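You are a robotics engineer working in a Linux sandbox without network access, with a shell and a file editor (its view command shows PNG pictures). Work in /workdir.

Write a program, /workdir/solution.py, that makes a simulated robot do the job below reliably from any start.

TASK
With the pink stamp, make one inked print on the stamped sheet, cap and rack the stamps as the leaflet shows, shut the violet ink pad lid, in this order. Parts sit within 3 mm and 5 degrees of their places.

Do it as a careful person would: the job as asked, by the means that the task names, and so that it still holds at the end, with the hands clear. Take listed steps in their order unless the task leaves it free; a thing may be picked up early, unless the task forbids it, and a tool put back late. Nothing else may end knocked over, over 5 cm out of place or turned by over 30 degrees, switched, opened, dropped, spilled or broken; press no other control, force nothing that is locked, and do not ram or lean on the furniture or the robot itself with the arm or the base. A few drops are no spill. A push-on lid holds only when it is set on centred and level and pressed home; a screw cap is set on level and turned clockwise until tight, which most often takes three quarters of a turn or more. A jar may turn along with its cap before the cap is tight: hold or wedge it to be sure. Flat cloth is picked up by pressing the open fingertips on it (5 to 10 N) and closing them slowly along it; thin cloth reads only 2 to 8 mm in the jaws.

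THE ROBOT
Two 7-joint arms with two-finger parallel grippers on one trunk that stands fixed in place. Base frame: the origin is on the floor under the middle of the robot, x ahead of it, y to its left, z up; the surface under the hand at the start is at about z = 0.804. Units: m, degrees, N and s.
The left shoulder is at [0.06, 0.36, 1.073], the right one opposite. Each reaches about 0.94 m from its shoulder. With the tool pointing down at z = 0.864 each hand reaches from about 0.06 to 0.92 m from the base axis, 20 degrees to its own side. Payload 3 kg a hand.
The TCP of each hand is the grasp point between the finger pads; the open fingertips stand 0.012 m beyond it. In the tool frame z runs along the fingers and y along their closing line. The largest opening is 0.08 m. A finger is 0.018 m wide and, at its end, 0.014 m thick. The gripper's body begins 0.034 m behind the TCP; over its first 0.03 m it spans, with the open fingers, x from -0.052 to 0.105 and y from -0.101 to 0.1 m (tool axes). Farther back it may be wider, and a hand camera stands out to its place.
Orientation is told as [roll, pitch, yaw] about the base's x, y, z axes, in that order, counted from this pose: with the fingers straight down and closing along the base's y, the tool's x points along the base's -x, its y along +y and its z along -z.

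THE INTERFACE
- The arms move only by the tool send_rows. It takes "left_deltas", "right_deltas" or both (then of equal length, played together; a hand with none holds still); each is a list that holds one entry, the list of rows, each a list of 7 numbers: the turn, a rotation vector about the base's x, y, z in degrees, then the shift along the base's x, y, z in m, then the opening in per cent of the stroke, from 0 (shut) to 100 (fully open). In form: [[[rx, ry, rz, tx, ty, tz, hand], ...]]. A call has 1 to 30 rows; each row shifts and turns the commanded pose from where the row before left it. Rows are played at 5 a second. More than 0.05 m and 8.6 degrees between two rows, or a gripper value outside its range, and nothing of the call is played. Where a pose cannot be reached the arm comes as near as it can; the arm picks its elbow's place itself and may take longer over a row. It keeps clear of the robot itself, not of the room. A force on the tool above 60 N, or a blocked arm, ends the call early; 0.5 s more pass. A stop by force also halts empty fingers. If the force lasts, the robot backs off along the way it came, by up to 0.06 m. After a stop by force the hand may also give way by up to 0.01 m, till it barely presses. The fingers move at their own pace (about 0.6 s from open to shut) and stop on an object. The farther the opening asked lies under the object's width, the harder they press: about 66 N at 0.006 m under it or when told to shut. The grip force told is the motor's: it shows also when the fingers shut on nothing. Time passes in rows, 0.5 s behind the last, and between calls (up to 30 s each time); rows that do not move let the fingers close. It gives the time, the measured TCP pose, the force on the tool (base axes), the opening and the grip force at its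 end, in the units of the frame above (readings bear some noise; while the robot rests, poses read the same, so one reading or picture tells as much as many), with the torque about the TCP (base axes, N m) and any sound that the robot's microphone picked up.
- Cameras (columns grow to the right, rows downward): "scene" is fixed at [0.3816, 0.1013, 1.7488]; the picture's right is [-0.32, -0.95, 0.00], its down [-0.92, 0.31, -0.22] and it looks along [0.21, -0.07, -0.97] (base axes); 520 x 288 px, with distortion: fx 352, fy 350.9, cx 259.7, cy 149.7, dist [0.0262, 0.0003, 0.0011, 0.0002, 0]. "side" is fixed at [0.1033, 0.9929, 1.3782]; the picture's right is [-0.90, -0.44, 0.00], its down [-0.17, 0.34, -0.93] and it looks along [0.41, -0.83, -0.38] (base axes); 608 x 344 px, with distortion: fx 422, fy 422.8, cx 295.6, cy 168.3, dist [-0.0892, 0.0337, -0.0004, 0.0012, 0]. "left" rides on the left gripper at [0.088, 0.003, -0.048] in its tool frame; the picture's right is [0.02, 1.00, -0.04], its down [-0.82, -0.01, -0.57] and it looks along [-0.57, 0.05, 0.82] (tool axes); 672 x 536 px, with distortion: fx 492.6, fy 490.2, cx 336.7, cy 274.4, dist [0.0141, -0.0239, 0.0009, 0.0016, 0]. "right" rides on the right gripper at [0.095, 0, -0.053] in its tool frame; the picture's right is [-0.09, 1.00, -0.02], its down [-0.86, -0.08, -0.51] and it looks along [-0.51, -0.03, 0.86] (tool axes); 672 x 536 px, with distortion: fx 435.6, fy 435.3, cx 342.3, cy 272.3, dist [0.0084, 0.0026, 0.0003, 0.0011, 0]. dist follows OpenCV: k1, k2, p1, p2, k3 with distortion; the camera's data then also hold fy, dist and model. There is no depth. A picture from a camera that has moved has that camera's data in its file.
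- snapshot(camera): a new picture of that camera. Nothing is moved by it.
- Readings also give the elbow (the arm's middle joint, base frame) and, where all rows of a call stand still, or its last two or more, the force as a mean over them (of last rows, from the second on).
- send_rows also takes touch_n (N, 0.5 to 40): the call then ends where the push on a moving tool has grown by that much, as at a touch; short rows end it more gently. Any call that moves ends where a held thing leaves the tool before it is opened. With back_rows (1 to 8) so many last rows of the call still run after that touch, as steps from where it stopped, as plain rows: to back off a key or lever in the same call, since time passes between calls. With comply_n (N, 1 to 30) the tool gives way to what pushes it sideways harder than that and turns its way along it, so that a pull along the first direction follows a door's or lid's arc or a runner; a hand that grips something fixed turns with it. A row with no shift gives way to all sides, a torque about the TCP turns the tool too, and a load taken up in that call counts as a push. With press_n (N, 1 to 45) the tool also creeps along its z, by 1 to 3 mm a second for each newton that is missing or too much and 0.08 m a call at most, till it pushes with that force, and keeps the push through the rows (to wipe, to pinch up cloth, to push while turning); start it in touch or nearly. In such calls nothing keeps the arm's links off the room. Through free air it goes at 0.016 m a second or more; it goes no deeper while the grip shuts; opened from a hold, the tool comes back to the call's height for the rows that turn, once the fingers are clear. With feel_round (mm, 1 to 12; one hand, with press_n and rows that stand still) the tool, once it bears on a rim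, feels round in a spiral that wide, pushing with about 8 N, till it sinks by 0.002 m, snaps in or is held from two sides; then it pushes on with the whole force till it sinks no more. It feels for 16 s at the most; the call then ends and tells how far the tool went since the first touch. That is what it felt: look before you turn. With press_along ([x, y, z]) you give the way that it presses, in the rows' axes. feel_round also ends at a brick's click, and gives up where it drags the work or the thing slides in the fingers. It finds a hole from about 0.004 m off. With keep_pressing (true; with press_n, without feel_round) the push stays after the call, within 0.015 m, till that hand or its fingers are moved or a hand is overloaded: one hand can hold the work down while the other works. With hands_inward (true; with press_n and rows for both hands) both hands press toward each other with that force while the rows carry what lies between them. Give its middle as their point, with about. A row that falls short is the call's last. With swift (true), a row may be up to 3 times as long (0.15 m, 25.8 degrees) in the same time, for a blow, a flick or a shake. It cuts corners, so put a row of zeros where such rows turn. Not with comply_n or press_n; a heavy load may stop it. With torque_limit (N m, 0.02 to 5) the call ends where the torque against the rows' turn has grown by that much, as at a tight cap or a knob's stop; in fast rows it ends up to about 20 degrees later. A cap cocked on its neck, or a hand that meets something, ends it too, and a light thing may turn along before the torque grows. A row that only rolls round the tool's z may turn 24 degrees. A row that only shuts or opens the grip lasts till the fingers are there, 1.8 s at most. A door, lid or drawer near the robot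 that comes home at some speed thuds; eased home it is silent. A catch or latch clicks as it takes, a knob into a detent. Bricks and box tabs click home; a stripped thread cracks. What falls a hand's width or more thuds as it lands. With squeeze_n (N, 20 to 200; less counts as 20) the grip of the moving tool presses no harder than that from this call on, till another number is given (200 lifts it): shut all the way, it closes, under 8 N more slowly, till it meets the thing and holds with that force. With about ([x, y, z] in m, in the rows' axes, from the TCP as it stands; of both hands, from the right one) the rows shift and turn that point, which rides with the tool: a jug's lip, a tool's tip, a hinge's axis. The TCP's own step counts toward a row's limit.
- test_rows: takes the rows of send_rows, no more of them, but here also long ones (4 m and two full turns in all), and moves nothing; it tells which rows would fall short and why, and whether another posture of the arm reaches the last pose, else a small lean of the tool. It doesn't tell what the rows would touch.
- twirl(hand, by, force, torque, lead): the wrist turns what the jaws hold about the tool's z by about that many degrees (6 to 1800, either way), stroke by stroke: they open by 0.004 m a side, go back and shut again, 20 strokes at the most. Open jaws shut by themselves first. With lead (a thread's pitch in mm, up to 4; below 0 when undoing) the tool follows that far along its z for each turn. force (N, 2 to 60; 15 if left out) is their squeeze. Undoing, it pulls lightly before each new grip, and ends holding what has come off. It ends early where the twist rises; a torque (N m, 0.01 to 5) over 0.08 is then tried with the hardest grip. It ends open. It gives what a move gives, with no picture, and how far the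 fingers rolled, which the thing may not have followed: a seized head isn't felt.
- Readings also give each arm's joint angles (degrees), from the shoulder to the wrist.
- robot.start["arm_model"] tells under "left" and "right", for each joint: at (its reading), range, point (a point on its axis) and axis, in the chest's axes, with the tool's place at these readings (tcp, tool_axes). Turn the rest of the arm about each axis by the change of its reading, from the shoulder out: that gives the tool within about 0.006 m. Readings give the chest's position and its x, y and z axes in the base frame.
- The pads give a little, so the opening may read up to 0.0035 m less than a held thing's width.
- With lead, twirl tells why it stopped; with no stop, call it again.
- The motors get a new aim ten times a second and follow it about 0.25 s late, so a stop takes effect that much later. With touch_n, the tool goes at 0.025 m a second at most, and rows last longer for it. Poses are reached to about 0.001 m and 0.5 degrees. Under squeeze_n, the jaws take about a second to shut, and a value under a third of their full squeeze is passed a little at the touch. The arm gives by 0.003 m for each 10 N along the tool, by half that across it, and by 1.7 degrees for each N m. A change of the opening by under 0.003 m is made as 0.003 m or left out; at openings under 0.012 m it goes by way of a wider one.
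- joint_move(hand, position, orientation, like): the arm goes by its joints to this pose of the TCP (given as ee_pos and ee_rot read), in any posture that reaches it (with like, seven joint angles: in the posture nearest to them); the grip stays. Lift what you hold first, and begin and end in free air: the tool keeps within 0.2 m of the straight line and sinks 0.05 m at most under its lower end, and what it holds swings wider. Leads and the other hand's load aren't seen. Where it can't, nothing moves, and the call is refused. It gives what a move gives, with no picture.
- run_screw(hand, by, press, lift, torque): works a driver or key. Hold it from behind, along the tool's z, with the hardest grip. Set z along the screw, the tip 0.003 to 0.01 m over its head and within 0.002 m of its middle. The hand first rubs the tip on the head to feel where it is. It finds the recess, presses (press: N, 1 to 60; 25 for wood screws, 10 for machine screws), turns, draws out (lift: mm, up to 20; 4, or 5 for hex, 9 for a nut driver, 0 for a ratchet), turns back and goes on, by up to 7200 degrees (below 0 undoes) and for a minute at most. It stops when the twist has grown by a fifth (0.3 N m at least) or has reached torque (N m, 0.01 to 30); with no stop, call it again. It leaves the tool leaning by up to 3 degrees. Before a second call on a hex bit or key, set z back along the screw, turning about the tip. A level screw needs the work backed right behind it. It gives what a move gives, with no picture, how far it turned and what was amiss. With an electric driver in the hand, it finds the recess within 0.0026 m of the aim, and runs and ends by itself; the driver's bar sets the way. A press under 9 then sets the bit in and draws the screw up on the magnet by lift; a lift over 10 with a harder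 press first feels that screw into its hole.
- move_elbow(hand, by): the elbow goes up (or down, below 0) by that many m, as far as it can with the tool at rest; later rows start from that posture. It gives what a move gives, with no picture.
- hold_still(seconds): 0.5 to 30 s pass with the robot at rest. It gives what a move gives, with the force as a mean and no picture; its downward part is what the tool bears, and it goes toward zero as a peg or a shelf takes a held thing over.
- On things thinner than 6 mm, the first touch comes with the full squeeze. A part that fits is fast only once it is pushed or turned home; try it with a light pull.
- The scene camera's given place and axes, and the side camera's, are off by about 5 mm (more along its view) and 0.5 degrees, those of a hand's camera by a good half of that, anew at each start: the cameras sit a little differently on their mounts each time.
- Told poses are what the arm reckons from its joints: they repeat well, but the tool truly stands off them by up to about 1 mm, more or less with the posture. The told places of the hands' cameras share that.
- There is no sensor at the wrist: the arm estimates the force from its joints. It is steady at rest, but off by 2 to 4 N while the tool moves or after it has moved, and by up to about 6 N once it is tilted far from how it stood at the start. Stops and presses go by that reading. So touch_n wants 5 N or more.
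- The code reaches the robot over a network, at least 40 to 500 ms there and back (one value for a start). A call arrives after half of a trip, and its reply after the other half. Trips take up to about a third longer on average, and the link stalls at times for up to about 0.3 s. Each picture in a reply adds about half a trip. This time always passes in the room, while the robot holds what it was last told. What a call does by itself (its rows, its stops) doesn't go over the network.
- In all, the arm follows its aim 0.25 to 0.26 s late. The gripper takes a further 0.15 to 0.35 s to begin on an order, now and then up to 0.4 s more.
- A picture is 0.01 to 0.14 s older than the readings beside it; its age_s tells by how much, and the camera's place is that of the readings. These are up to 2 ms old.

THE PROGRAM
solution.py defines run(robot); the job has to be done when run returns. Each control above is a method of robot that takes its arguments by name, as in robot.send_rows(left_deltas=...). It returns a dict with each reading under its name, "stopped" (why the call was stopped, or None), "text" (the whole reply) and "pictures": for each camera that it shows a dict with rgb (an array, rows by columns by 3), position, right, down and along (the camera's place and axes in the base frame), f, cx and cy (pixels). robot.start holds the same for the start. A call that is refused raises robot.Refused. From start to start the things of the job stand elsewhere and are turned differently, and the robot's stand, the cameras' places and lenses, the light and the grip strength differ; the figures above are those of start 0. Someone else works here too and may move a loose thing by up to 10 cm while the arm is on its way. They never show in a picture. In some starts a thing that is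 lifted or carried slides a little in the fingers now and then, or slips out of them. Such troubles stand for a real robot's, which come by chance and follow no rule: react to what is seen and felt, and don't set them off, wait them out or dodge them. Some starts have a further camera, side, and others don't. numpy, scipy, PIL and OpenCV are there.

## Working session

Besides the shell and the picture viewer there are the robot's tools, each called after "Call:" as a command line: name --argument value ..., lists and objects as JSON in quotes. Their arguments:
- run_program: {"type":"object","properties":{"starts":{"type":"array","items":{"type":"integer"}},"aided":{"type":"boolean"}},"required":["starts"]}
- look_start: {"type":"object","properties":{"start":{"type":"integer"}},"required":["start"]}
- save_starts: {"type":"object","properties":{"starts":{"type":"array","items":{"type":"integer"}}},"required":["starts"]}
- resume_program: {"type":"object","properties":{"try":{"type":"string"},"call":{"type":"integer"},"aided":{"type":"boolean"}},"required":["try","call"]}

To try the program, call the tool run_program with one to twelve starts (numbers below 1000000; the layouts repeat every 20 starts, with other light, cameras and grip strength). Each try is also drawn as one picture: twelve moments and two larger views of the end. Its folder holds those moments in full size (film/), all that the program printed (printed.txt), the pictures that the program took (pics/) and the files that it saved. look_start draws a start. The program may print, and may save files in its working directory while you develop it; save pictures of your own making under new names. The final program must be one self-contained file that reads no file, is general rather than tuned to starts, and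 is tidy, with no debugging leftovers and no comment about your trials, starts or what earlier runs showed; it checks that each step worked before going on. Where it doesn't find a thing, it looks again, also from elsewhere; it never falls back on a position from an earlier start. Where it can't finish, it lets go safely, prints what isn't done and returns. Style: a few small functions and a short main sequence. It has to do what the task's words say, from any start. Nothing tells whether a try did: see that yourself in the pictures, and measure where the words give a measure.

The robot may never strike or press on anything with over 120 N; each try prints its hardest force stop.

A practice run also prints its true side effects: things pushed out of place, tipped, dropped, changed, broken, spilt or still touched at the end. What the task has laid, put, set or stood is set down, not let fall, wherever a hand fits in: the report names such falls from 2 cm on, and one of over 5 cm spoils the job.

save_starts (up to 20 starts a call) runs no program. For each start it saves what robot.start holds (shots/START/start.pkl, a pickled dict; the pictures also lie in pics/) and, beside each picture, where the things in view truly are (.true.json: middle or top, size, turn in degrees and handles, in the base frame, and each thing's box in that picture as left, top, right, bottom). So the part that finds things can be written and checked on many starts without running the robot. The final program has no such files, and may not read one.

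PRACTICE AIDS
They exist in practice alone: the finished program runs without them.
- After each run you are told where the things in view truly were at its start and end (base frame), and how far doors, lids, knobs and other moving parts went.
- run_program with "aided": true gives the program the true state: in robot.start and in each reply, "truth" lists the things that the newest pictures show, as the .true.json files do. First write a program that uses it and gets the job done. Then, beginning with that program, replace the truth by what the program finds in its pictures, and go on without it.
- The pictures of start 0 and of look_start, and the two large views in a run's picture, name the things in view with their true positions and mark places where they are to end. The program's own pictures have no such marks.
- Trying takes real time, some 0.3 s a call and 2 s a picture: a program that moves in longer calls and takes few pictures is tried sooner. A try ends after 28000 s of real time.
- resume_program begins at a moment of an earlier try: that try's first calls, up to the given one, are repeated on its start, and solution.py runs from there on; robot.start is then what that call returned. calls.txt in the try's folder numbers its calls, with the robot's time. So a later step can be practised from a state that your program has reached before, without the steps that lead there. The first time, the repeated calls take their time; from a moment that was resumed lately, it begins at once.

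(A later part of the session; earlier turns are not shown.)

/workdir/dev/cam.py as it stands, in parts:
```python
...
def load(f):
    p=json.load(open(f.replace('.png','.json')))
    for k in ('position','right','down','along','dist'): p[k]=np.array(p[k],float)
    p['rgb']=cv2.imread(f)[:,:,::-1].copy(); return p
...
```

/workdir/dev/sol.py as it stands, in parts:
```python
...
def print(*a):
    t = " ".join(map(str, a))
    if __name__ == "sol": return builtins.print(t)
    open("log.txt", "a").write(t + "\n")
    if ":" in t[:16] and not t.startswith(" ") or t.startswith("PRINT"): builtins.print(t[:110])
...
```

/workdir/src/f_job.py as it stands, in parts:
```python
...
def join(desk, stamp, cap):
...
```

Call:
run_program --starts '[119,120,121,122,123,124]'

```text
start 119: the program ran to its end; ended at 855 s after 484 calls; force stops 0; side effects: none; picture: runs/027_start119/film.png
truly, at the start (base frame, m): pink stamp middle [0.683, 0.008, 0.81], turned -77.0 degrees; stamped sheet middle [0.625, -0.279, 0.794], its own corners [[0.557, -0.152, 0.796], [0.499, -0.356, 0.794], [0.696, -0.409, 0.797], [0.75, -0.201, 0.794]], 100% lying open; wooden stamp stand middle [0.781, 0.053, 0.806], turned -117.0 degrees; teal stamp middle [0.722, 0.138, 0.81], turned 60.0 degrees; cream stamp middle [0.712, 0.065, 0.81], turned 84.0 degrees; pink stamp cap middle [0.646, 0.118, 0.799], turned -97.0 degrees; teal stamp cap middle [0.616, 0.064, 0.799], turned -110.0 degrees; cream stamp cap middle [0.673, 0.179, 0.799], turned -101.0 degrees; violet ink pad lid middle [0.734, -0.088, 0.81], turned to 160.1 degrees (shut 0.0, open 178.0); violet ink pad middle [0.677, -0.104, 0.799], turned -74.0 degrees
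truly, at the end (base frame, m): pink stamp middle [0.814, 0.091, 0.828], turned -138.0 degrees; stamped sheet middle [0.625, -0.279, 0.794], its own corners [[0.557, -0.152, 0.796], [0.499, -0.356, 0.794], [0.696, -0.41, 0.797], [0.75, -0.202, 0.794]], 100% lying open; wooden stamp stand middle [0.781, 0.053, 0.806], turned -117.0 degrees; teal stamp middle [0.792, 0.048, 0.828], turned -136.0 degrees; cream stamp middle [0.497, 0.051, 0.813], turned 131.0 degrees; pink stamp cap middle [0.814, 0.091, 0.814], turned -164.0 degrees; teal stamp cap middle [0.792, 0.048, 0.814], turned 5.0 degrees; cream stamp cap middle [0.497, 0.051, 0.799], turned 5.0 degrees; violet ink pad lid middle [0.734, -0.087, 0.809], turned to 160.6 degrees (shut 0.0, open 178.0); blank white sheet middle [0.765, 0.38, 0.794], its own corners [[0.711, 0.497, 0.796], [0.673, 0.29, 0.797], [0.818, 0.263, 0.794], [0.856, 0.47, 0.794]], 100% lying open; red ink pad lid middle [0.897, 0.346, 0.806], turned to -0.0 degrees (shut 0.0, open 178.0); red ink pad middle [0.896, 0.345, 0.799], turned -142.0 degrees; yellow slip middle [0.794, 0.61, 0.794], its own corners [[0.766, 0.696, 0.797], [0.722, 0.555, 0.794], [0.822, 0.523, 0.797], [0.866, 0.664, 0.794]], 100% lying open; violet ink pad middle [0.677, -0.104, 0.799], turned -74.0 degrees
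truly, parts that move: violet ink pad lid turns from 0 (shut) to 178 (open) degrees: 160.1 at the start, 160.1 to 160.6 on the way, 160.6 at the end; red ink pad lid turns from 0 (shut) to 178 (open) degrees: -0 at the start, -0 to -0 on the way, -0 at the end
PRINT 0.166
DROP: right pink stamp [ 0.52  -0.328  0.097]
cap_stamp: the right hand lost what it held
DROP: left teal capped stamp [0.554 0.111 0.159]
rack_stamp: the left hand lost what it held
rack_stamp: the right hand cannot reach [0.767 0.004 0.89 ]
rack_stamp: the right hand cannot reach [0.767 0.004 0.89 ]
rack_stamp: the right hand cannot reach [0.767 0.004 0.89 ]
rack_stamp: the right hand cannot reach [0.767 0.004 0.89 ]
rack_stamp: the right hand cannot reach [0.767 0.004 0.89 ]
rack_stamp: the right hand cannot reach [0.767 0.004 0.89 ]
rack_stamp: the right hand cannot reach [0.767 0.004 0.89 ]
rack_stamp: the right hand cannot reach [0.767 0.004 0.89 ]
rack_stamp: the right hand cannot reach [0.767 0.004 0.89 ]
rack_stamp: the right hand cannot reach [0.767 0.004 0.89 ]
not done: rack_stamp cream
not done: shut_lid
not done: rack_stamp pink
not done: rack_stamp teal
not done: rack_stamp cream

start 120: the program ran to its end; ended at 969 s after 574 calls; force stops 0; side effects: none; picture: runs/027_start120/film.png
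truly, at the start (base frame, m): pink stamp middle [0.615, 0.032, 0.82], turned -66.0 degrees; stamped sheet middle [0.626, -0.27, 0.805], its own corners [[0.533, -0.16, 0.807], [0.519, -0.372, 0.805], [0.724, -0.383, 0.808], [0.732, -0.168, 0.805]], 100% lying open; wooden stamp stand middle [0.699, 0.096, 0.816], turned -105.0 degrees; teal stamp middle [0.644, 0.137, 0.82], turned 71.0 degrees; cream stamp middle [0.629, 0.085, 0.82], turned 82.0 degrees; pink stamp cap middle [0.558, 0.133, 0.81], turned -86.0 degrees; teal stamp cap middle [0.554, 0.045, 0.81], turned -99.0 degrees; cream stamp cap middle [0.594, 0.2, 0.81], turned -103.0 degrees; violet ink pad lid middle [0.639, -0.13, 0.814], turned to 173.4 degrees (shut 0.0, open 178.0); blank white sheet middle [0.625, 0.403, 0.805], its own corners [[0.548, 0.506, 0.807], [0.554, 0.296, 0.808], [0.702, 0.3, 0.805], [0.696, 0.51, 0.805]], 100% lying open; violet ink pad middle [0.588, -0.099, 0.809], turned -123.0 degrees; red ink pad lid middle [0.763, 0.39, 0.816], turned to -0.0 degrees (shut 0.0, open 178.0); red ink pad middle [0.763, 0.389, 0.809], turned -86.0 degrees; yellow slip middle [0.605, 0.634, 0.805], its own corners [[0.56, 0.712, 0.807], [0.546, 0.565, 0.805], [0.651, 0.555, 0.808], [0.665, 0.703, 0.805]], 100% lying open
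truly, at the end (base frame, m): pink stamp middle [0.722, 0.139, 0.838], turned -55.0 degrees; stamped sheet middle [0.626, -0.27, 0.805], its own corners [[0.533, -0.16, 0.807], [0.519, -0.372, 0.805], [0.724, -0.383, 0.808], [0.732, -0.168, 0.805]], 100% lying open; wooden stamp stand middle [0.697, 0.096, 0.816], turned -105.0 degrees; teal stamp middle [0.708, 0.093, 0.838], turned -176.0 degrees; cream stamp middle [0.696, 0.046, 0.838], turned 110.0 degrees; pink stamp cap middle [0.722, 0.139, 0.825], turned -33.0 degrees; teal stamp cap middle [0.708, 0.093, 0.825], turned -59.0 degrees; cream stamp cap middle [0.696, 0.046, 0.825], turned 27.0 degrees; violet ink pad lid middle [0.594, -0.101, 0.816], turned to -0.0 degrees (shut 0.0, open 178.0); blank white sheet middle [0.625, 0.403, 0.805], its own corners [[0.548, 0.506, 0.807], [0.554, 0.296, 0.808], [0.702, 0.3, 0.805], [0.696, 0.51, 0.805]], 100% lying open; violet ink pad middle [0.594, -0.102, 0.809], turned -123.0 degrees; red ink pad lid middle [0.763, 0.39, 0.816], turned to -0.0 degrees (shut 0.0, open 178.0); red ink pad middle [0.763, 0.389, 0.809], turned -86.0 degrees; yellow slip middle [0.605, 0.634, 0.805], its own corners [[0.56, 0.712, 0.807], [0.546, 0.565, 0.805], [0.651, 0.555, 0.808], [0.665, 0.703, 0.805]], 100% lying open
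truly, parts that move: violet ink pad lid turns from 0 (shut) to 178 (open) degrees: 173.4 at the start, -0 to 178 on the way, -0 at the end; red ink pad lid turns from 0 (shut) to 178 (open) degrees: -0 at the start, -0 to -0 on the way, -0 at the end
PRINT 0.159
DROP: left pink cap [0.499 0.05  0.162]
cap_stamp: the left hand lost what it held
cap_stamp: the pink cap lies differently now
cap_stamp: the pink cap is no longer under the hand
DROP: left teal stamp [0.486 0.35  0.1  ]
cap_stamp: the left hand lost what it held
DROP: left teal capped stamp [0.496 0.094 0.159]
rack_stamp: the left hand lost what it held
rack_stamp: the left hand lost what it held

start 121: the program ran to its end; ended at 472 s after 303 calls; force stops 0; side effects: stamp pink is still touched; picture: runs/027_start121/film.png
truly, at the start (base frame, m): pink stamp middle [0.619, 0.081, 0.821], turned -62.0 degrees; stamped sheet middle [0.638, -0.232, 0.805], its own corners [[0.543, -0.123, 0.807], [0.532, -0.336, 0.805], [0.737, -0.343, 0.809], [0.742, -0.128, 0.805]], 100% lying open; wooden stamp stand middle [0.733, 0.095, 0.817], turned -94.0 degrees; teal stamp middle [0.638, 0.196, 0.821], turned 80.0 degrees; cream stamp middle [0.631, 0.137, 0.821], turned 91.0 degrees; pink stamp cap middle [0.555, 0.179, 0.81], turned -82.0 degrees; teal stamp cap middle [0.562, 0.092, 0.81], turned -90.0 degrees; cream stamp cap middle [0.579, 0.246, 0.81], turned -94.0 degrees; violet ink pad lid middle [0.68, -0.066, 0.821], turned to 160.8 degrees (shut 0.0, open 178.0); violet ink pad middle [0.628, -0.04, 0.81], turned -117.0 degrees; blank white sheet middle [0.625, 0.441, 0.805], its own corners [[0.546, 0.543, 0.808], [0.556, 0.333, 0.809], [0.703, 0.34, 0.805],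 [0.694, 0.55, 0.805]], 100% lying open; stamp stand leaflet middle [0.886, 0.094, 0.937], turned -93.0 degrees
truly, at the end (base frame, m): pink stamp middle [0.498, 0.01, 0.887], turned -85.0 degrees; stamped sheet middle [0.638, -0.232, 0.805], its own corners [[0.543, -0.123, 0.808], [0.532, -0.336, 0.805], [0.737, -0.343, 0.809], [0.742, -0.128, 0.805]], 100% lying open; wooden stamp stand middle [0.733, 0.095, 0.817], turned -94.0 degrees; teal stamp middle [0.638, 0.196, 0.821], turned 80.0 degrees; cream stamp middle [0.631, 0.137, 0.821], turned 91.0 degrees; pink stamp cap middle [0.512, 0.01, 0.885], turned 71.0 degrees; teal stamp cap middle [0.562, 0.092, 0.81], turned -90.0 degrees; cream stamp cap middle [0.579, 0.246, 0.81], turned -94.0 degrees; violet ink pad lid middle [0.681, -0.066, 0.821], turned to 161.1 degrees (shut 0.0, open 178.0); blank white sheet middle [0.625, 0.441, 0.805], its own corners [[0.546, 0.543, 0.808], [0.556, 0.333, 0.809], [0.703, 0.34, 0.805], [0.694, 0.55, 0.805]], 100% lying open; violet ink pad middle [0.628, -0.04, 0.81], turned -117.0 degrees; red ink pad lid middle [0.775, 0.446, 0.817], turned to -0.0 degrees (shut 0.0, open 178.0); red ink pad middle [0.776, 0.445, 0.81], turned -83.0 degrees; yellow slip middle [0.601, 0.672, 0.805], its own corners [[0.555, 0.749, 0.808], [0.544, 0.602, 0.805], [0.648, 0.594, 0.809], [0.659, 0.741, 0.805]], 100% lying open; stamp stand leaflet middle [0.886, 0.094, 0.937], turned -93.0 degrees; sponge middle [0.915, 0.421, 0.821]
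truly, parts that move: violet ink pad lid turns from 0 (shut) to 178 (open) degrees: 160.8 at the start, 160.8 to 161.1 on the way, 161.1 at the end; red ink pad lid turns from 0 (shut) to 178 (open) degrees: -0 at the start, -0 to -0 on the way, -0 at the end
PRINT 0.15
DROP: left pink capped stamp [ 0.445 -0.038  0.072]
rack_stamp: the left hand lost what it held
rack_stamp: cannot make out what the right hand holds
rack_stamp: cannot make out what the right hand holds
rack_stamp: cannot make out what the right hand holds
rack_stamp: cannot make out what the right hand holds
rack_stamp: cannot make out what the right hand holds
rack_stamp: cannot make out what the right hand holds
rack_stamp: cannot make out what the right hand holds
rack_stamp: cannot make out what the right hand holds
rack_stamp: cannot make out what the right hand holds
clear_hands: cannot make out what the right hand holds
clear_hands: cannot make out what the right hand holds
clear_hands: cannot make out what the right hand holds
clear_hands: cannot make out what the right hand holds
clear_hands: cannot make out what the right hand holds
clear_hands: cannot make out what the right hand holds
clear_hands: cannot make out what the right hand holds
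clear_hands: cannot make out what the right hand holds
clear_hands: cannot make out what the right hand holds
clear_hands: cannot make out what the right hand holds
not done: rack_stamp pink
not done: cap_stamp teal
not done: rack_stamp teal
not done: cap_stamp cream
not done: rack_stamp cream
not done: shut_lid
not done: rack_stamp pink
not done: rack_stamp teal
not done: rack_stamp cream

start 122: the program ran to its end; ended at 684 s after 418 calls; force stops 0; side effects: none; picture: runs/027_start122/film.png
truly, at the start (base frame, m): pink stamp middle [0.699, -0.044, 0.822], turned -55.0 degrees; stamped sheet middle [0.795, -0.317, 0.806], its own corners [[0.675, -0.237, 0.808], [0.721, -0.445, 0.806], [0.92, -0.398, 0.809], [0.869, -0.19, 0.806]], 100% lying open; wooden stamp stand middle [0.762, 0.035, 0.818], turned -73.0 degrees; teal stamp middle [0.676, 0.09, 0.822], turned 100.0 degrees; cream stamp middle [0.683, 0.013, 0.822], turned 103.0 degrees; pink stamp cap middle [0.624, 0.044, 0.811], turned -75.0 degrees; teal stamp cap middle [0.64, -0.034, 0.811], turned -70.0 degrees; cream stamp cap middle [0.608, 0.108, 0.811], turned -82.0 degrees; violet ink pad lid middle [0.749, -0.096, 0.821], turned to 162.7 degrees (shut 0.0, open 178.0); blank white sheet middle [0.605, 0.329, 0.806], its own corners [[0.503, 0.406, 0.809], [0.567, 0.207, 0.809], [0.708, 0.252, 0.806], [0.643, 0.452, 0.806]], 100% lying open; red ink pad lid middle [0.754, 0.375, 0.818], turned to -0.0 degrees (shut 0.0, open 178.0); red ink pad middle [0.755, 0.374, 0.811], turned -31.0 degrees; yellow slip middle [0.522, 0.545, 0.806], its own corners [[0.456, 0.607, 0.809], [0.484, 0.462, 0.806], [0.587, 0.482, 0.809], [0.559, 0.628, 0.806]], 100% lying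 open; violet ink pad middle [0.718, -0.146, 0.811], turned -32.0 degrees; sponge middle [0.88, 0.334, 0.822]; desk lamp middle [0.725, 0.62, 1.034], turned -75.0 degrees
truly, at the end (base frame, m): pink stamp middle [0.76, 0.085, 0.84], turned -28.0 degrees; stamped sheet middle [0.795, -0.317, 0.806], its own corners [[0.675, -0.238, 0.808], [0.721, -0.445, 0.806], [0.92, -0.398, 0.809], [0.869, -0.19, 0.806]], 100% lying open; wooden stamp stand middle [0.762, 0.035, 0.818], turned -73.0 degrees; teal stamp middle [0.773, 0.039, 0.84], turned 96.0 degrees; cream stamp middle [0.788, -0.007, 0.84], turned 88.0 degrees; pink stamp cap middle [0.76, 0.085, 0.826], turned -13.0 degrees; teal stamp cap middle [0.773, 0.039, 0.826], turned 1.0 degrees; cream stamp cap middle [0.788, -0.007, 0.826], turned 176.0 degrees; violet ink pad lid middle [0.723, -0.133, 0.818], turned to -0.0 degrees (shut 0.0, open 178.0); blank white sheet middle [0.605, 0.329, 0.806], its own corners [[0.503, 0.406, 0.809], [0.567, 0.207, 0.809], [0.708, 0.252, 0.806], [0.643, 0.452, 0.806]], 100% lying open; yellow slip middle [0.522, 0.545, 0.806], its own corners [[0.456, 0.607, 0.809], [0.484, 0.462, 0.806], [0.587, 0.482, 0.809], [0.559, 0.628, 0.806]], 100% lying open; violet ink pad middle [0.724, -0.134, 0.811], turned -34.0 degrees; red ink pad lid middle [0.754, 0.375, 0.818], turned to -0.0 degrees (shut 0.0, open 178.0); red ink pad middle [0.755, 0.374, 0.811], turned -31.0 degrees; desk lamp middle [0.725, 0.62, 1.034], turned -75.0 degrees; sponge middle [0.88, 0.334, 0.822]
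truly, parts that move: violet ink pad lid turns from 0 (shut) to 178 (open) degrees: 162.7 at the start, -0 to 166.5 on the way, -0 at the end; red ink pad lid turns from 0 (shut) to 178 (open) degrees: -0 at the start, -0 to -0 on the way, -0 at the end
PRINT 0.157
DROP: right teal cap [ 0.584 -0.162  0.159]
cap_stamp: the right hand lost what it held
cap_stamp: cannot find the cap where it was
cap_stamp: the cream cap lies differently now

start 123: the program ran to its end; ended at 604 s after 338 calls; force stops 0; side effects: none; picture: runs/027_start123/film.png
truly, at the start (base frame, m): pink stamp middle [0.611, -0.125, 0.809], turned -73.0 degrees; stamped sheet middle [0.617, -0.414, 0.793], its own corners [[0.528, -0.301, 0.795], [0.507, -0.513, 0.793], [0.711, -0.53, 0.796], [0.727, -0.316, 0.793]], 100% lying open; wooden stamp stand middle [0.7, -0.069, 0.805], turned -112.0 degrees; teal stamp middle [0.63, 0.003, 0.809], turned 79.0 degrees; cream stamp middle [0.627, -0.051, 0.809], turned 90.0 degrees; pink stamp cap middle [0.566, -0.018, 0.798], turned -93.0 degrees; teal stamp cap middle [0.553, -0.1, 0.798], turned -91.0 degrees; cream stamp cap middle [0.577, 0.06, 0.798], turned -95.0 degrees; violet ink pad lid middle [0.634, -0.229, 0.808], turned to 160.8 degrees (shut 0.0, open 178.0); violet ink pad middle [0.581, -0.203, 0.798], turned -118.0 degrees; blank white sheet middle [0.637, 0.259, 0.793], its own corners [[0.563, 0.364, 0.796], [0.563, 0.154, 0.796], [0.711, 0.154, 0.793], [0.711, 0.364, 0.793]], 100% lying open; red ink pad lid middle [0.778, 0.258, 0.805], turned to -0.0 degrees (shut 0.0, open 178.0); red ink pad middle [0.779, 0.257, 0.798], turned -39.0 degrees
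truly, at the end (base frame, m): pink stamp middle [0.729, -0.03, 0.827], turned -115.0 degrees; stamped sheet middle [0.617, -0.414, 0.793], its own corners [[0.528, -0.301, 0.795], [0.507, -0.513, 0.793], [0.711, -0.53, 0.796], [0.727, -0.316, 0.793]], 100% lying open; wooden stamp stand middle [0.7, -0.069, 0.805], turned -112.0 degrees; teal stamp middle [0.711, -0.074, 0.827], turned 87.0 degrees; cream stamp middle [0.693, -0.118, 0.827], turned 117.0 degrees; pink stamp cap middle [0.729, -0.03, 0.813], turned -1.0 degrees; teal stamp cap middle [0.711, -0.074, 0.813], turned -9.0 degrees; cream stamp cap middle [0.693, -0.118, 0.813], turned 12.0 degrees; violet ink pad lid middle [0.582, -0.205, 0.805], turned to -0.0 degrees (shut 0.0, open 178.0); violet ink pad middle [0.582, -0.206, 0.798], turned -117.0 degrees; blank white sheet middle [0.637, 0.259, 0.793], its own corners [[0.563, 0.364, 0.796], [0.563, 0.154, 0.796], [0.711, 0.154, 0.793], [0.711, 0.364, 0.793]], 100% lying open; yellow slip middle [0.625, 0.49, 0.793], its own corners [[0.582, 0.57, 0.796], [0.563, 0.423, 0.793], [0.667, 0.41, 0.796], [0.686, 0.557, 0.793]], 100% lying open; red ink pad lid middle [0.778, 0.258, 0.805], turned to -0.0 degrees (shut 0.0, open 178.0); red ink pad middle [0.779, 0.257, 0.798], turned -39.0 degrees; desk lamp middle [0.841, 0.498, 1.021], turned -93.0 degrees; desk lamp switch middle [0.91, 0.447, 0.815], slid to -0.0 (shut 0.0, open 0.002)
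truly, parts that move: violet ink pad lid turns from 0 (shut) to 178 (open) degrees: 160.8 at the start, -0 to 167.3 on the way, -0 at the end; red ink pad lid turns from 0 (shut) to 178 (open) degrees: -0 at the start, -0 to -0 on the way, -0 at the end; desk lamp switch slides from 0 (shut) to 2 (open) mm: -0 at the start, -0 to -0 on the way, -0 at the end
DROP: right pink stamp [ 0.576 -0.205  0.094]
make_print: the right hand lost what it held
PRINT 0.151
DROP: right cream capped stamp [ 0.692 -0.118  0.098]
rack_stamp: the right hand lost what it held

start 124: the program ran to its end; ended at 972 s after 576 calls; force stops 1, the hardest at 67 N; side effects: none; picture: runs/027_start124/film.png
truly, at the start (base frame, m): pink stamp middle [0.639, 0.034, 0.816], turned -49.0 degrees; stamped sheet middle [0.73, -0.239, 0.8], its own corners [[0.611, -0.157, 0.802], [0.653, -0.365, 0.8], [0.853, -0.322, 0.803], [0.806, -0.113, 0.8]], 100% lying open; wooden stamp stand middle [0.733, 0.102, 0.812], turned -75.0 degrees; teal stamp middle [0.627, 0.168, 0.816], turned 93.0 degrees; cream stamp middle [0.647, 0.117, 0.816], turned 114.0 degrees; pink stamp cap middle [0.554, 0.114, 0.805], turned -69.0 degrees; teal stamp cap middle [0.577, 0.049, 0.805], turned -77.0 degrees; cream stamp cap middle [0.556, 0.197, 0.805], turned -71.0 degrees; violet ink pad lid middle [0.696, -0.052, 0.816], turned to 159.6 degrees (shut 0.0, open 178.0); blank white sheet middle [0.553, 0.411, 0.8], its own corners [[0.452, 0.49, 0.802], [0.513, 0.289, 0.803], [0.654, 0.332, 0.8], [0.594, 0.533, 0.8]], 100% lying open; violet ink pad middle [0.638, -0.057, 0.805], turned -86.0 degrees; red ink pad lid middle [0.691, 0.433, 0.812], turned to -0.0 degrees (shut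 0.0, open 178.0); red ink pad middle [0.69, 0.432, 0.805], turned -126.0 degrees; stamp stand leaflet middle [0.892, 0.129, 0.93], turned -78.0 degrees; yellow slip middle [0.475, 0.629, 0.8], its own corners [[0.411, 0.693, 0.803], [0.435, 0.547, 0.8], [0.539, 0.565, 0.803], [0.514, 0.71, 0.8]], 100% lying open; sponge middle [0.88, 0.439, 0.816]
truly, at the end (base frame, m): pink stamp middle [0.733, 0.15, 0.834], turned 41.0 degrees; stamped sheet middle [0.73, -0.239, 0.8], its own corners [[0.611, -0.157, 0.802], [0.653, -0.365, 0.8], [0.853, -0.323, 0.803], [0.806, -0.113, 0.8]], 100% lying open; wooden stamp stand middle [0.733, 0.101, 0.812], turned -75.0 degrees; teal stamp middle [0.745, 0.104, 0.834], turned 95.0 degrees; cream stamp middle [0.757, 0.057, 0.834], turned 123.0 degrees; pink stamp cap middle [0.733, 0.15, 0.82], turned -28.0 degrees; teal stamp cap middle [0.745, 0.104, 0.82], turned 178.0 degrees; cream stamp cap middle [0.757, 0.057, 0.82], turned 174.0 degrees; violet ink pad lid middle [0.646, -0.058, 0.812], turned to -0.0 degrees (shut 0.0, open 178.0); blank white sheet middle [0.553, 0.411, 0.8], its own corners [[0.452, 0.49, 0.802], [0.513, 0.289, 0.803], [0.654, 0.332, 0.8], [0.594, 0.533, 0.8]], 100% lying open; red ink pad lid middle [0.691, 0.433, 0.812], turned to -0.0 degrees (shut 0.0, open 178.0); red ink pad middle [0.69, 0.432, 0.805], turned -126.0 degrees; yellow slip middle [0.475, 0.629, 0.8], its own corners [[0.411, 0.693, 0.803], [0.435, 0.547, 0.8], [0.539, 0.565, 0.803], [0.514, 0.71, 0.8]], 100% lying open; violet ink pad middle [0.647, -0.059, 0.805], turned -86.0 degrees; sponge middle [0.88, 0.439, 0.816]; desk lamp switch middle [0.761, 0.671, 0.821], slid to -0.0 (shut 0.0, open 0.002)
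truly, parts that move: violet ink pad lid turns from 0 (shut) to 178 (open) degrees: 159.6 at the start, -0 to 165.5 on the way, -0 at the end; red ink pad lid turns from 0 (shut) to 178 (open) degrees: -0 at the start, -0 to -0 on the way, -0 at the end; desk lamp switch slides from 0 (shut) to 2 (open) mm: -0 at the start, -0 to -0 on the way, -0 at the end
DROP: right pink stamp [ 0.636 -0.058  0.053]
make_print: the right hand lost what it held
PRINT 0.159
DROP: right pink capped stamp [ 0.472 -0.028  0.088]
rack_stamp: the right hand lost what it held
cap_stamp: the cream stamp is no longer under the hand
cap_stamp: the left hand lost what it held
cap_stamp: the right arm was stopped: stopped in row 2 (left hand): the force on the tool passed its limit at 
DROP: left cream capped stamp [0.547 0.054 0.161]
rack_stamp: the left hand lost what it held
rack_stamp: the cream capped stamp is no longer under the hand
rack_stamp: the left hand lost what it held
rack_stamp: the cream capped stamp is no longer under the hand
rack_stamp: the right hand lost what it held
```

```bash
cd /workdir && f=runs/027_start119/log.txt; n=$(grep -n "cannot reach" $f | head -1 | cut -d: -f1); sed -n "$((n-22)),$((n+32))p" $f | grep -v "free " | cut -c1-190; grep -E "^pick" $f; python - <<'E'
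import pickle
M=pickle.load(open('/workdir/runs/027_start119/meta.pkl','rb'))
for i,m in enumerate(M):
    p=m['read'][m['side']+'_ee_pos']
    if p[0]>.75: print(i,m['side'],p,m['read'][m['side']+'_ee_rot'],m['read'][m['side']+'_joint angles'])
E
```

```text
      load 74 [ 0.5546 -0.0583  0.954 ] s 0.57 [ -0.4   0.2 -16. ] [11.7  0.2] o16.0
      look 75 left t 652.6
      load 75 [ 0.5555 -0.0209  0.9532] s 0.62 [ 0.9  0.1 -7.9] [-0.1  0.1] o25.6
      load 74 [ 0.5574 -0.0196  0.9529] s 0.62 [ 1.2 -1.8 -6.6] [-0.1  0.1] o25.6
      load 75 [ 0.5537 -0.0597  0.9529] s 0.61 [ -1.   -0.9 -14.5] [11.7  0.2] o16.0
   gap [ 3.11 18.06 -1.05]
     creep [-0.01 -7.26  0.15]
     creep [ 0.19 -4.16  0.35]
     creep [-0.21 -1.66 -0.85]
     creep [ 0.39 -3.46  0.35]
     creep [ 0.09 -1.76  0.25]
      t 664.0 right [0.5558, -0.0478, 0.953] 0.0164 [-0.6, 0.4, 1.5] ['heard: snap', 'stopped in row 15 (right hand): the force on the tool changed by as much as was asked; the']
   pushed 6.2 [3.5, 1.0, -7.1]
   short left [0.556 0.168 0.955] [ 0.0007  0.0053 -0.0008]
   short left [0.6   0.35  0.893] [ 0.0008  0.0051 -0.001 ]
   short right [0.767 0.004 0.89 ] [-0.0171 -0.0152  0.0051]
   short right [0.767 0.004 0.89 ] [-0.0171 -0.0152  0.005 ]
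   short right [0.767 0.004 0.89 ] [-0.0171 -0.0152  0.005 ]
   short right [0.767 0.004 0.89 ] [-0.0171 -0.0152  0.005 ]
rack_stamp: the right hand cannot reach [0.767 0.004 0.89 ]
   short right [0.767 0.004 0.89 ] [-0.0171 -0.0152  0.005 ]
   short right [0.767 0.004 0.89 ] [-0.0171 -0.0152  0.005 ]
   short right [0.767 0.004 0.89 ] [-0.0171 -0.0152  0.005 ]
   short right [0.767 0.004 0.89 ] [-0.0171 -0.0152  0.005 ]
rack_stamp: the right hand cannot reach [0.767 0.004 0.89 ]
   short right [0.767 0.004 0.89 ] [-0.0171 -0.0152  0.005 ]
   short right [0.767 0.004 0.89 ] [-0.0171 -0.0152  0.005 ]
   short right [0.767 0.004 0.89 ] [-0.0171 -0.0152  0.005 ]
   short right [0.767 0.004 0.89 ] [-0.0171 -0.0152  0.005 ]
rack_stamp: the right hand cannot reach [0.767 0.004 0.89 ]
   short right [0.767 0.004 0.89 ] [-0.0171 -0.0152  0.005 ]
   short right [0.767 0.004 0.89 ] [-0.0171 -0.0152  0.005 ]
   short right [0.767 0.004 0.89 ] [-0.0171 -0.0152  0.005 ]
   short right [0.767 0.004 0.89 ] [-0.0171 -0.0152  0.005 ]
rack_stamp: the right hand cannot reach [0.767 0.004 0.89 ]
   short right [0.767 0.004 0.89 ] [-0.0171 -0.0152  0.005 ]
   short right [0.767 0.004 0.89 ] [-0.0171 -0.0152  0.005 ]
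   short right [0.767 0.004 0.89 ] [-0.0171 -0.0152  0.005 ]
   short right [0.767 0.004 0.89 ] [-0.0171 -0.0152  0.005 ]
rack_stamp: the right hand cannot reach [0.767 0.004 0.89 ]
   short right [0.767 0.004 0.89 ] [-0.0171 -0.0152  0.005 ]
   short right [0.767 0.004 0.89 ] [-0.0171 -0.0152  0.005 ]
   short right [0.767 0.004 0.89 ] [-0.0171 -0.0152  0.005 ]
   short right [0.767 0.004 0.89 ] [-0.0171 -0.0152  0.005 ]
rack_stamp: the right hand cannot reach [0.767 0.004 0.89 ]
   short right [0.767 0.004 0.89 ] [-0.0171 -0.0152  0.005 ]
   short right [0.767 0.004 0.89 ] [-0.0171 -0.0152  0.005 ]
   short right [0.767 0.004 0.89 ] [-0.0171 -0.0152  0.005 ]
   short right [0.767 0.004 0.89 ] [-0.0171 -0.0152  0.005 ]
rack_stamp: the right hand cannot reach [0.767 0.004 0.89 ]
   short right [0.767 0.004 0.89 ] [-0.0171 -0.0152  0.005 ]
   short right [0.767 0.004 0.89 ] [-0.0171 -0.0152  0.005 ]
pick right pink stamp [0.6815 0.0073 0.8106] [ 0.  0. 15.]
pick right pink stamp [ 0.5184 -0.3279  0.8095] [ 0.  0. 62.]
pick left pink stamp [0.4978 0.0445 0.8101] [  0.  -8. -18.]
pick right pink cap [0.6447 0.1173 0.7994] [ 0.  0. 20.]
pick left teal stamp [0.7198 0.1377 0.8105] [ 0. -6. -9.]
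pick right teal cap [0.6137 0.0632 0.8003] [ 0.  0. 19.]
pick left teal capped stamp [ 5.088e-01 -7.000e-04  8.121e-01] [ -0.  -6. -19.]
pick right cream stamp [0.7109 0.0648 0.8102] [  0.  -7. -43.]
pick left cream cap [0.6714 0.1794 0.7995] [ 0.  0. -8.]
35 left [0.811, 0.0914, 0.8898] [0.2, -7.0, -9.9] [8.9, 56.6, 18.3, 61.7, -19.7, 57.5, 18.3]
36 left [0.8119, 0.0903, 0.8595] [0.2, -7.0, -9.9] [9.5, 59.4, 17.6, 60.9, -19.9, 55.3, 18.5]
37 left [0.8128, 0.0901, 0.8575] [0.2, -7.0, -9.9] [9.6, 59.9, 17.6, 60.4, -19.9, 55.4, 18.4]
38 left [0.8015, 0.0973, 0.8818] [-0.1, -7.9, -9.9] [7.9, 53.7, 17.9, 68.5, -19.4, 52.7, 18.8]
47 left [0.7822, 0.0554, 0.8835] [0.2, -6.2, -11.8] [18.7, 52.6, 6.8, 67.6, -8.4, 54.2, 15.3]
62 left [0.7895, 0.0478, 0.8897] [0.0, -6.2, -11.7] [19.3, 54.6, 6.6, 62.9, -7.9, 56.7, 15.2]
63 left [0.7901, 0.048, 0.8602] [0.0, -6.3, -11.7] [19.4, 57.3, 6.4, 62.6, -8.1, 54.4, 15.3]
64 left [0.7908, 0.0473, 0.8585] [0.0, -6.3, -11.7] [19.5, 57.7, 6.4, 62.0, -8.1, 54.5, 15.3]
65 left [0.7811, 0.0556, 0.8824] [0.0, -6.2, -11.7] [18.8, 52.4, 6.5, 68.1, -7.8, 53.8, 15.1]
```

```bash
cd /workdir && python - <<'E'
import pickle
M=pickle.load(open('/workdir/runs/027_start119/meta.pkl','rb'))
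last=None
for i,m in enumerate(M):
    p=m['read']['right_ee_pos']
    if m['side']=='right' and (last is None or sum(abs(a-b) for a,b in zip(p,last))>.04): print(i,p,m['read']['right_ee_rot'],m['read']['right_joint angles']);last=p
s=pickle.load(open('shots/0/start.pkl','rb'));print(s['arm_model']['right']['range'],s['arm_model']['left']['range'])
E
awk '$2>660 && $2<700' runs/027_start119/calls.txt | head -30
```

```text
0 [0.5157, -0.2429, 1.098] [0.0, 4.7, 0.1] [9.1, -11.8, 4.5, 126.8, 2.2, 69.6, 12.6]
1 [0.5696, 0.0633, 1.0039] [-0.1, 0.1, -55.0] [26.8, 23.9, 14.9, 96.6, -6.8, 60.4, 98.9]
2 [0.5396, -0.0319, 0.9372] [-0.1, -17.8, 10.2] [18.0, 11.7, 16.1, 130.7, -26.1, 23.8, 45.8]
3 [0.6088, -0.1538, 0.9822] [0.2, -10.3, 65.0] [-7.3, 10.5, 27.0, 122.5, 4.3, 41.1, -49.0]
4 [0.5046, -0.0527, 1.1165] [0.2, 13.9, 0.2] [4.3, 4.8, 28.6, 104.7, 5.4, 82.7, 31.7]
11 [0.6538, -0.0058, 0.8942] [0.1, -0.2, 15.0] [14.2, 38.0, 19.8, 92.7, -15.3, 51.9, 24.6]
12 [0.6815, 0.0076, 0.8452] [0.1, -0.2, 15.0] [16.7, 47.8, 17.8, 83.0, -16.7, 51.6, 24.4]
13 [0.6821, 0.008, 0.8859] [0.1, -0.2, 15.0] [16.5, 44.2, 18.4, 82.9, -15.4, 55.2, 23.8]
14 [0.6762, -0.1061, 0.8867] [0.1, 0.0, 11.2] [5.8, 34.4, 18.8, 99.6, -13.9, 48.3, 19.6]
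15 [0.6752, -0.1047, 0.8459] [0.1, 0.0, 11.2] [6.9, 38.3, 17.5, 99.8, -15.3, 44.3, 20.6]
16 [0.5862, -0.3059, 0.8868] [0.0, 0.2, 2.7] [-9.5, 14.0, 15.1, 131.4, -6.2, 35.5, 7.6]
17 [0.5853, -0.3062, 0.8351] [0.2, -0.2, 2.7] [-8.2, 20.6, 13.2, 131.8, -9.4, 28.3, 9.7]
18 [0.5862, -0.306, 0.8874] [0.0, 0.3, 2.6] [-9.2, 13.9, 14.8, 131.4, -6.0, 35.7, 7.4]
19 [0.5204, -0.0515, 1.074] [-0.1, 13.8, -0.2] [5.1, 9.0, 27.9, 106.1, 3.3, 77.6, 32.3]
21 [0.5197, -0.224, 1.0675] [-0.3, 9.6, -10.0] [-7.8, -6.8, 22.2, 124.8, 6.6, 70.5, 21.3]
22 [0.4881, -0.3342, 0.8952] [-0.1, -0.2, 2.0] [-12.0, -1.6, 15.6, 151.0, 0.7, 30.3, 1.0]
23 [0.5183, -0.3276, 0.8448] [0.0, 0.0, 62.1] [-12.3, 11.0, 15.3, 145.2, -7.1, 24.4, -52.9]
24 [0.5184, -0.3271, 0.8875] [0.0, 0.0, 62.0] [-13.1, 4.2, 16.9, 145.2, -2.4, 30.8, -56.2]
25 [0.5218, -0.0047, 0.8807] [-0.1, 9.9, 0.2] [14.8, 26.2, 22.6, 113.5, -5.3, 50.3, 39.4]
30 [0.6184, 0.102, 0.8948] [-0.2, -0.1, 19.6] [25.1, 44.0, 19.2, 81.9, -16.2, 56.7, 28.5]
31 [0.6453, 0.1175, 0.8275] [-0.2, -0.1, 19.6] [27.8, 56.3, 17.0, 69.9, -17.4, 56.2, 27.6]
32 [0.6453, 0.1187, 0.869] [-0.2, -0.1, 19.6] [27.6, 52.6, 17.4, 70.1, -16.3, 59.6, 27.2]
34 [0.556, -0.0432, 0.952] [63.9, 89.7, -25.8] [-28.9, 34.4, 45.6, 125.4, 88.2, 63.9, 26.9]
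42 [0.5882, 0.0469, 0.8938] [0.0, 0.2, 18.6] [8.4, 37.7, 33.8, 98.7, -25.6, 51.8, 34.3]
43 [0.6131, 0.0633, 0.8276] [0.3, -0.2, 18.7] [13.0, 48.2, 29.4, 90.3, -28.7, 48.9, 34.6]
44 [0.6134, 0.0636, 0.8688] [0.2, -0.3, 18.7] [11.4, 44.6, 31.9, 90.7, -27.7, 52.5, 34.2]
46 [0.5547, -0.0434, 0.9548] [30.3, 89.7, -59.9] [-52.5, 64.0, 73.9, 128.0, 62.6, 34.2, 34.5]
49 [0.4644, -0.0405, 0.8939] [-0.1, 0.1, 18.9] [-20.9, 21.0, 58.2, 132.9, -28.8, 39.4, 39.6]
50 [0.5019, -0.016, 0.8313] [0.1, 0.0, 42.7] [-11.8, 37.2, 49.0, 122.1, -44.4, 40.5, 24.6]
51 [0.5025, -0.0154, 0.8879] [0.1, 0.0, 42.7] [-17.4, 31.2, 56.3, 122.9, -37.2, 45.1, 20.2]
54 [0.4668, 0.0334, 0.8948] [-0.2, -0.1, 21.8] [-9.0, 29.5, 54.4, 122.1, -34.7, 45.2, 45.6]
55 [0.4887, 0.0646, 0.8292] [-0.5, -34.9, -71.8] [99.1, 60.6, -56.8, 97.4, 20.7, 65.1, 110.9]
56 [0.4898, 0.0656, 0.8828] [-0.5, -34.9, -71.8] [100.8, 55.8, -59.9, 97.8, 17.4, 68.9, 110.4]
57 [0.5217, -0.0047, 0.8806] [0.2, 10.0, -0.3] [70.8, 30.1, -37.1, 112.3, 29.3, 55.2, 17.1]
66 [0.681, 0.0512, 0.8936] [0.4, -1.2, 16.6] [53.1, 49.5, -27.8, 75.8, 24.4, 59.2, 5.0]
67 [0.7107, 0.0652, 0.8444] [0.0, -7.0, -43.6] [55.6, 64.0, -36.1, 61.8, 28.8, 61.5, 67.3]
68 [0.7111, 0.0655, 0.8854] [0.0, -7.1, -43.6] [56.7, 61.3, -38.6, 61.5, 29.1, 65.2, 66.9]
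72 [0.5537, -0.0807, 0.9535] [90.0, 0.2, -6.9] [115.0, -86.8, -99.7, 137.0, 33.9, 14.2, -39.5]
76 [0.5221, -0.0051, 0.8816] [0.1, 10.1, -0.4] [149.8, -81.2, -93.2, 107.8, -72.7, 86.4, 76.6]
[[-164.0, 164.0], [-99.0, 99.0], [-164.0, 164.0], [6.0, 174.0], [-164.0, 164.0], [-33.0, 179.0], [-209.0, 119.0]] [[-164.0, 164.0], [-99.0, 99.0], [-164.0, 164.0], [6.0, 174.0], [-164.0, 164.0], [-33.0, 179.0], [-209.0, 119.0]]
343 660.2 s send_rows
344 664.0 s send_rows
345 665.2 s send_rows
346 666.9 s send_rows
347 668.5 s send_rows
348 669.6 s send_rows
349 671.3 s send_rows
350 672.8 s send_rows
351 674.5 s send_rows
352 680.4 s send_rows
353 681.8 s send_rows
354 682.8 s send_rows
355 686.8 s send_rows
356 687.8 s send_rows
357 690.2 s send_rows
358 691.6 s send_rows
359 694.3 s send_rows
360 695.7 s send_rows
361 696.6 s send_rows
362 698.0 s send_rows
363 699.1 s send_rows
```

```bash
cd /workdir && cat > dev/joints.py <<'E'
import pickle,glob,sys,numpy as np
for r in sorted(sum((glob.glob('/workdir/runs/'+a) for a in sys.argv[1:]),[])):
    M=pickle.load(open(r+'/meta.pkl','rb'))
    for s in ('right','left'):
        out=[];last=-9
        for i,m in enumerate(M):
            if m['side']!=s: continue
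            rot=m['read'][s+'_ee_rot'];j=np.round(m['read'][s+'_joint angles']).astype(int)
            if max(abs(rot[0]),abs(rot[1]))>70:
                if i-last>3: out.append('%s%s'%('c' if abs(rot[1])>70 else 's',','.join(map(str,j[[0,1,2,4,5]]))))
                last=i
            end=j
        print(r[-3:],s[0],' '.join(out),'end',','.join(map(str,end[:3])))
E
python dev/joints.py '019*' '021*' '023*' '027*'
```

```text
105 r s9,14,5,105,84 c-4,18,25,106,77 c-37,28,58,98,61 end -116,-53,120
105 l c-15,20,35,103,73 s-19,17,35,100,76 s-21,17,37,99,75 end 2,56,36
106 r s13,15,1,104,85 c-2,19,22,106,79 c-34,30,55,95,63 end -110,-36,121
106 l c-14,20,34,104,74 s-17,18,32,99,77 s-17,16,33,104,75 end 7,57,30
107 r s9,10,9,117,79 s13,15,2,105,84 s17,13,-1,108,83 end 47,53,-36
107 l c-17,21,37,103,72 c-59,85,82,53,12 c-116,-23,135,116,97 end -127,-59,140
108 r s14,10,5,124,78 c-11,19,32,104,73 c-59,87,82,47,10 end -100,-34,119
108 l c-16,21,37,103,73 s-16,17,32,100,76 s-16,18,32,100,76 end 0,48,34
109 r s14,10,3,115,80 s23,14,-8,105,85 s33,14,-18,106,88 end 53,54,-45
109 l c-12,19,32,104,74 c-57,71,81,72,23 c-119,-20,139,116,93 end -119,-20,139
110 r s9,10,10,120,77 s16,10,2,120,80 s20,11,-3,118,80 end 26,51,-5
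110 l c-13,21,33,104,75 c-56,70,80,72,25 c-119,-22,139,117,94 end -130,-59,142
111 r s-14,20,25,101,77 s-8,21,18,95,79 s-3,21,13,96,82 end 50,48,-36
111 l c-23,34,47,96,62 c-43,58,72,80,37 c-49,82,82,50,17 end 2,60,42
112 r s-8,17,19,106,78 c42,22,-29,108,93 s35,21,-26,104,93 end 48,49,-31
112 l c-15,28,39,101,67 s-16,25,35,99,71 c-34,40,59,93,53 end 5,56,36
113 r s-12,24,22,93,78 s-5,23,15,95,81 s3,23,6,97,84 end 52,43,-46
113 l c-17,33,40,97,64 c-37,51,64,82,45 c-46,76,79,56,23 end -46,76,79
114 r s-35,16,46,95,76 c-64,74,82,63,22 s-76,91,77,12,13 end -109,-55,122
114 l c-108,-23,132,121,95 s-64,96,77,4,4 c-48,53,76,91,38 end -120,-45,141
115 r s4,15,6,99,84 s108,-91,-102,9,16 s136,-25,-124,89,66 end 59,45,-49
115 l c-3,20,27,106,72 c-34,35,61,96,54 c-38,39,65,95,51 end -38,39,65
116 r s3,18,7,99,84 s3,18,7,98,83 s9,17,2,100,85 end 29,42,-7
116 l c-14,26,38,103,67 c-40,46,66,91,46 c-117,-27,139,120,94 end -126,-52,141
117 r s4,16,7,108,80 c-8,21,23,98,77 s-2,19,12,97,82 end 42,49,-24
117 l c-9,26,33,101,68 s-16,25,35,98,70 c43,24,-23,113,86 end 38,57,-17
118 r s-9,19,21,109,75 c-24,30,40,92,69 c-52,59,72,69,38 end 32,22,-9
118 l c-26,37,51,94,56 s-24,32,43,93,65 s-16,28,35,97,69 end 1,32,15
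119 r c-29,34,46,88,64 c-52,64,74,63,34 s115,-87,-100,34,14 end 150,-81,-93
119 l s-26,32,46,101,60 s-29,34,49,99,58 c-12,32,36,98,65 end -13,32,35
120 r c-12,19,28,99,76 s-6,17,16,96,82 end 54,11,-28
120 l s120,-92,-100,20,10 c45,20,-22,114,85 end 37,41,-15
121 r s6,16,4,99,84 end 20,22,20
121 l c-6,22,30,104,71 end -3,-10,30
122 r s-28,26,42,105,64 c-51,65,74,58,35 s-64,92,82,23,9 end 12,50,20
122 l c-26,42,52,88,55 s-20,32,40,94,64 c-27,42,52,88,54 end 10,54,22
123 r s-6,19,17,97,80 s-10,19,20,96,80 s-10,19,21,96,80 end 48,39,-31
123 l c-16,28,41,102,66 c-47,64,76,78,29 c-117,-27,139,120,93 end -117,-27,139
124 r s-13,24,24,94,77 c-21,28,37,93,69 c-58,78,79,44,24 end -17,29,47
124 l c-22,35,46,95,60 s-16,28,34,96,69 s-3,25,21,100,75 end 40,51,-23
```

```bash
cd /workdir && f=runs/027_start121/log.txt; n=$(grep -n "cannot make" $f | head -1 | cut -d: -f1); sed -n "$((n-24)),$((n+8))p" $f | cut -c1-190; f=runs/027_start120/log.txt; n=$(grep -n "lost what" $f | tail -1 | cut -d: -f1); echo; sed -n "$((n-26)),$((n))p" $f | grep -v "free " | cut -c1-190; grep -n -E "^(DROP|[a-z_]+:|stand_up|pick)" runs/027_start124/log.txt | cut -c1-150
```

```text
   seed pink capped stamp False [0.19, 0.16, 0.11]
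   seed pink capped stamp True [0.34, 0.32, 0.29]
      look 33 left t 300.2
   seed pink capped stamp False [0.29, 0.29, 0.17, 0.13]
   seed pink capped stamp True [0.38, 0.36, 0.3, 0.17]
      look 34 right t 308.2
   seed pink capped stamp False []
   seed pink capped stamp True []
      look 35 left t 314.2
   seed pink capped stamp False [0.27]
   seed pink capped stamp True [0.55]
      found 35 [ 0.3901 -0.0182  0.818 ] s 0.55 
      look 36 right t 321.3
   seed pink capped stamp False [0.13]
   seed pink capped stamp True [0.67]
      found 36 [ 0.39   -0.0188  0.8187] s 0.67 
stand_up right pink capped stamp [ 0.3755 -0.0148  0.8176] [-0.96  0.26 -0.07] -15 0
      look 37 right t 327.4
      near 37 [ 0.39   -0.0186  0.8194] s 0.78 
      look 38 right t 334.2
       free 1.0 0.33
      load 38 [ 0.3923 -0.0193  0.894 ] s 0.33 [17.2 -0.2 -4.6] [-57.1   0.3] o16.4
       free 3.8 0.35
      load 38 [ 0.3973 -0.0207  0.8903] s 0.35 [22.5 -0.2 -8.3] [-57.1   0.3] o16.4
rack_stamp: cannot make out what the right hand holds
      look 39 right t 341.9
      look 40 right t 341.9
       free 0.9 0.32
      load 40 [0.5006 0.0101 0.8881] s 0.32 [16.1 -0.2 -3.7] [-57.1   0.3] o16.4
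       free 2.9 0.35
      load 40 [0.505  0.0101 0.8837] s 0.35 [21.2 -0.2 -7.3] [-57.1   0.3] o16.4
rack_stamp: cannot make out what the right hand holds
      look 41 right t 349.8

      look 72 left t 568.4
   seed teal capped stamp False [0.3]
   seed teal capped stamp True [0.62]
      found 72 [0.4192 0.2955 0.8175] s 0.62 
      look 73 left t 571.9
   seed teal capped stamp False [0.2]
   seed teal capped stamp True [0.81]
      found 73 [0.4193 0.2963 0.8164] s 0.81 
stand_up left teal capped stamp [0.4051 0.3015 0.8152] [-0.93  0.35 -0.08] -20 0
      look 74 left t 578.2
      near 74 [0.4196 0.2964 0.8167] s 0.72 
      look 75 left t 584.9
      load 75 [0.4225 0.2976 0.8944] s 0.52 [16.9  1.1 -4.1] [-57.1   0. ] o16.2
      look 76 left t 588.1
      look 77 left t 588.1
      load 77 [0.4974 0.0106 0.8881] s 0.54 [16.8  1.  -3.4] [-57.1   0. ] o15.9
      look 78 left t 604.6
   seed teal capped stamp False [0.19]
   seed teal capped stamp True [0.69]
      found 78 [ 0.4668 -0.0025  0.8185] s 0.69 
stand_up left teal capped stamp [ 0.4625 -0.0133  0.8174] [-0.37 -0.93 -0.1 ] 68 0
      look 79 left t 613.9
      near 79 [ 0.4671 -0.0023  0.8174] s 0.54 
      t 620.2 left [0.4616, -0.0157, 0.886] 0.0024 [-1.9, -0.6, 0.5] ['stopped in row 6 (left hand): the held thing left the tool; the commanded pose is now the ']
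rack_stamp: the left hand lost what it held
34:pick right pink stamp [0.6379 0.0332 0.8156] [ 0.  0. 17.]
44:DROP: right pink stamp [ 0.636 -0.058  0.053]
49:make_print: the right hand lost what it held
54:pick right pink stamp [ 0.6507 -0.0482  0.8256] [ 0.  0. 14.]
91:pick left pink cap [0.5534 0.1134 0.8056] [  0.   0. -13.]
126:DROP: right pink capped stamp [ 0.472 -0.028  0.088]
127:rack_stamp: the right hand lost what it held
135:pick left pink capped stamp [ 0.4935 -0.0314  0.8178] [  0.   0. -21.]
169:pick left teal stamp [0.6258 0.1675 0.8164] [ 0.  0. -9.]
178:pick right teal cap [0.5756 0.048  0.8053] [ 0.  0. 19.]
231:pick left cream stamp [0.6463 0.116  0.8162] [  0.   0. -11.]
234:cap_stamp: the cream stamp is no longer under the hand
239:pick left cream stamp [0.6462 0.2096 0.816 ] [ 0.  0. -7.]
243:cap_stamp: the left hand lost what it held
248:pick left cream stamp [0.6467 0.2106 0.8162] [ 0.  0. -7.]
257:cap_stamp: the right arm was stopped: stopped in row 2 (left hand): the force on the tool passed its limit at 67 N (the readings are from after th
262:pick right cream cap [0.5556 0.1961 0.8045] [ 0.  0. 24.]
291:DROP: left cream capped stamp [0.547 0.054 0.161]
292:rack_stamp: the left hand lost what it held
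304:stand_up left cream capped stamp [0.5453 0.0854 0.8102] [ 0.    0.99 -0.1 ] -90 0
319:stand_up left cream capped stamp [ 0.4843 -0.0099  0.8125] [-0.24 -0.97 -0.1 ] 76 0
322:rack_stamp: the cream capped stamp is no longer under the hand
334:stand_up left cream capped stamp [ 0.4839 -0.0134  0.8113] [-0.23 -0.97 -0.1 ] 76 180
345:rack_stamp: the left hand lost what it held
357:stand_up left cream capped stamp [0.4454 0.1106 0.8126] [-0.05  1.   -0.05] -87 0
371:stand_up left cream capped stamp [ 0.4879 -0.0231  0.8114] [-0.28 -0.95 -0.13] 73 0
374:rack_stamp: the cream capped stamp is no longer under the hand
386:stand_up right cream capped stamp [ 0.4865 -0.027   0.8104] [-0.34 -0.94 -0.06] 70 0
393:rack_stamp: the right hand lost what it held
401:pick left cream capped stamp [0.5292 0.0082 0.8177] [  0.   0. -18.]
```

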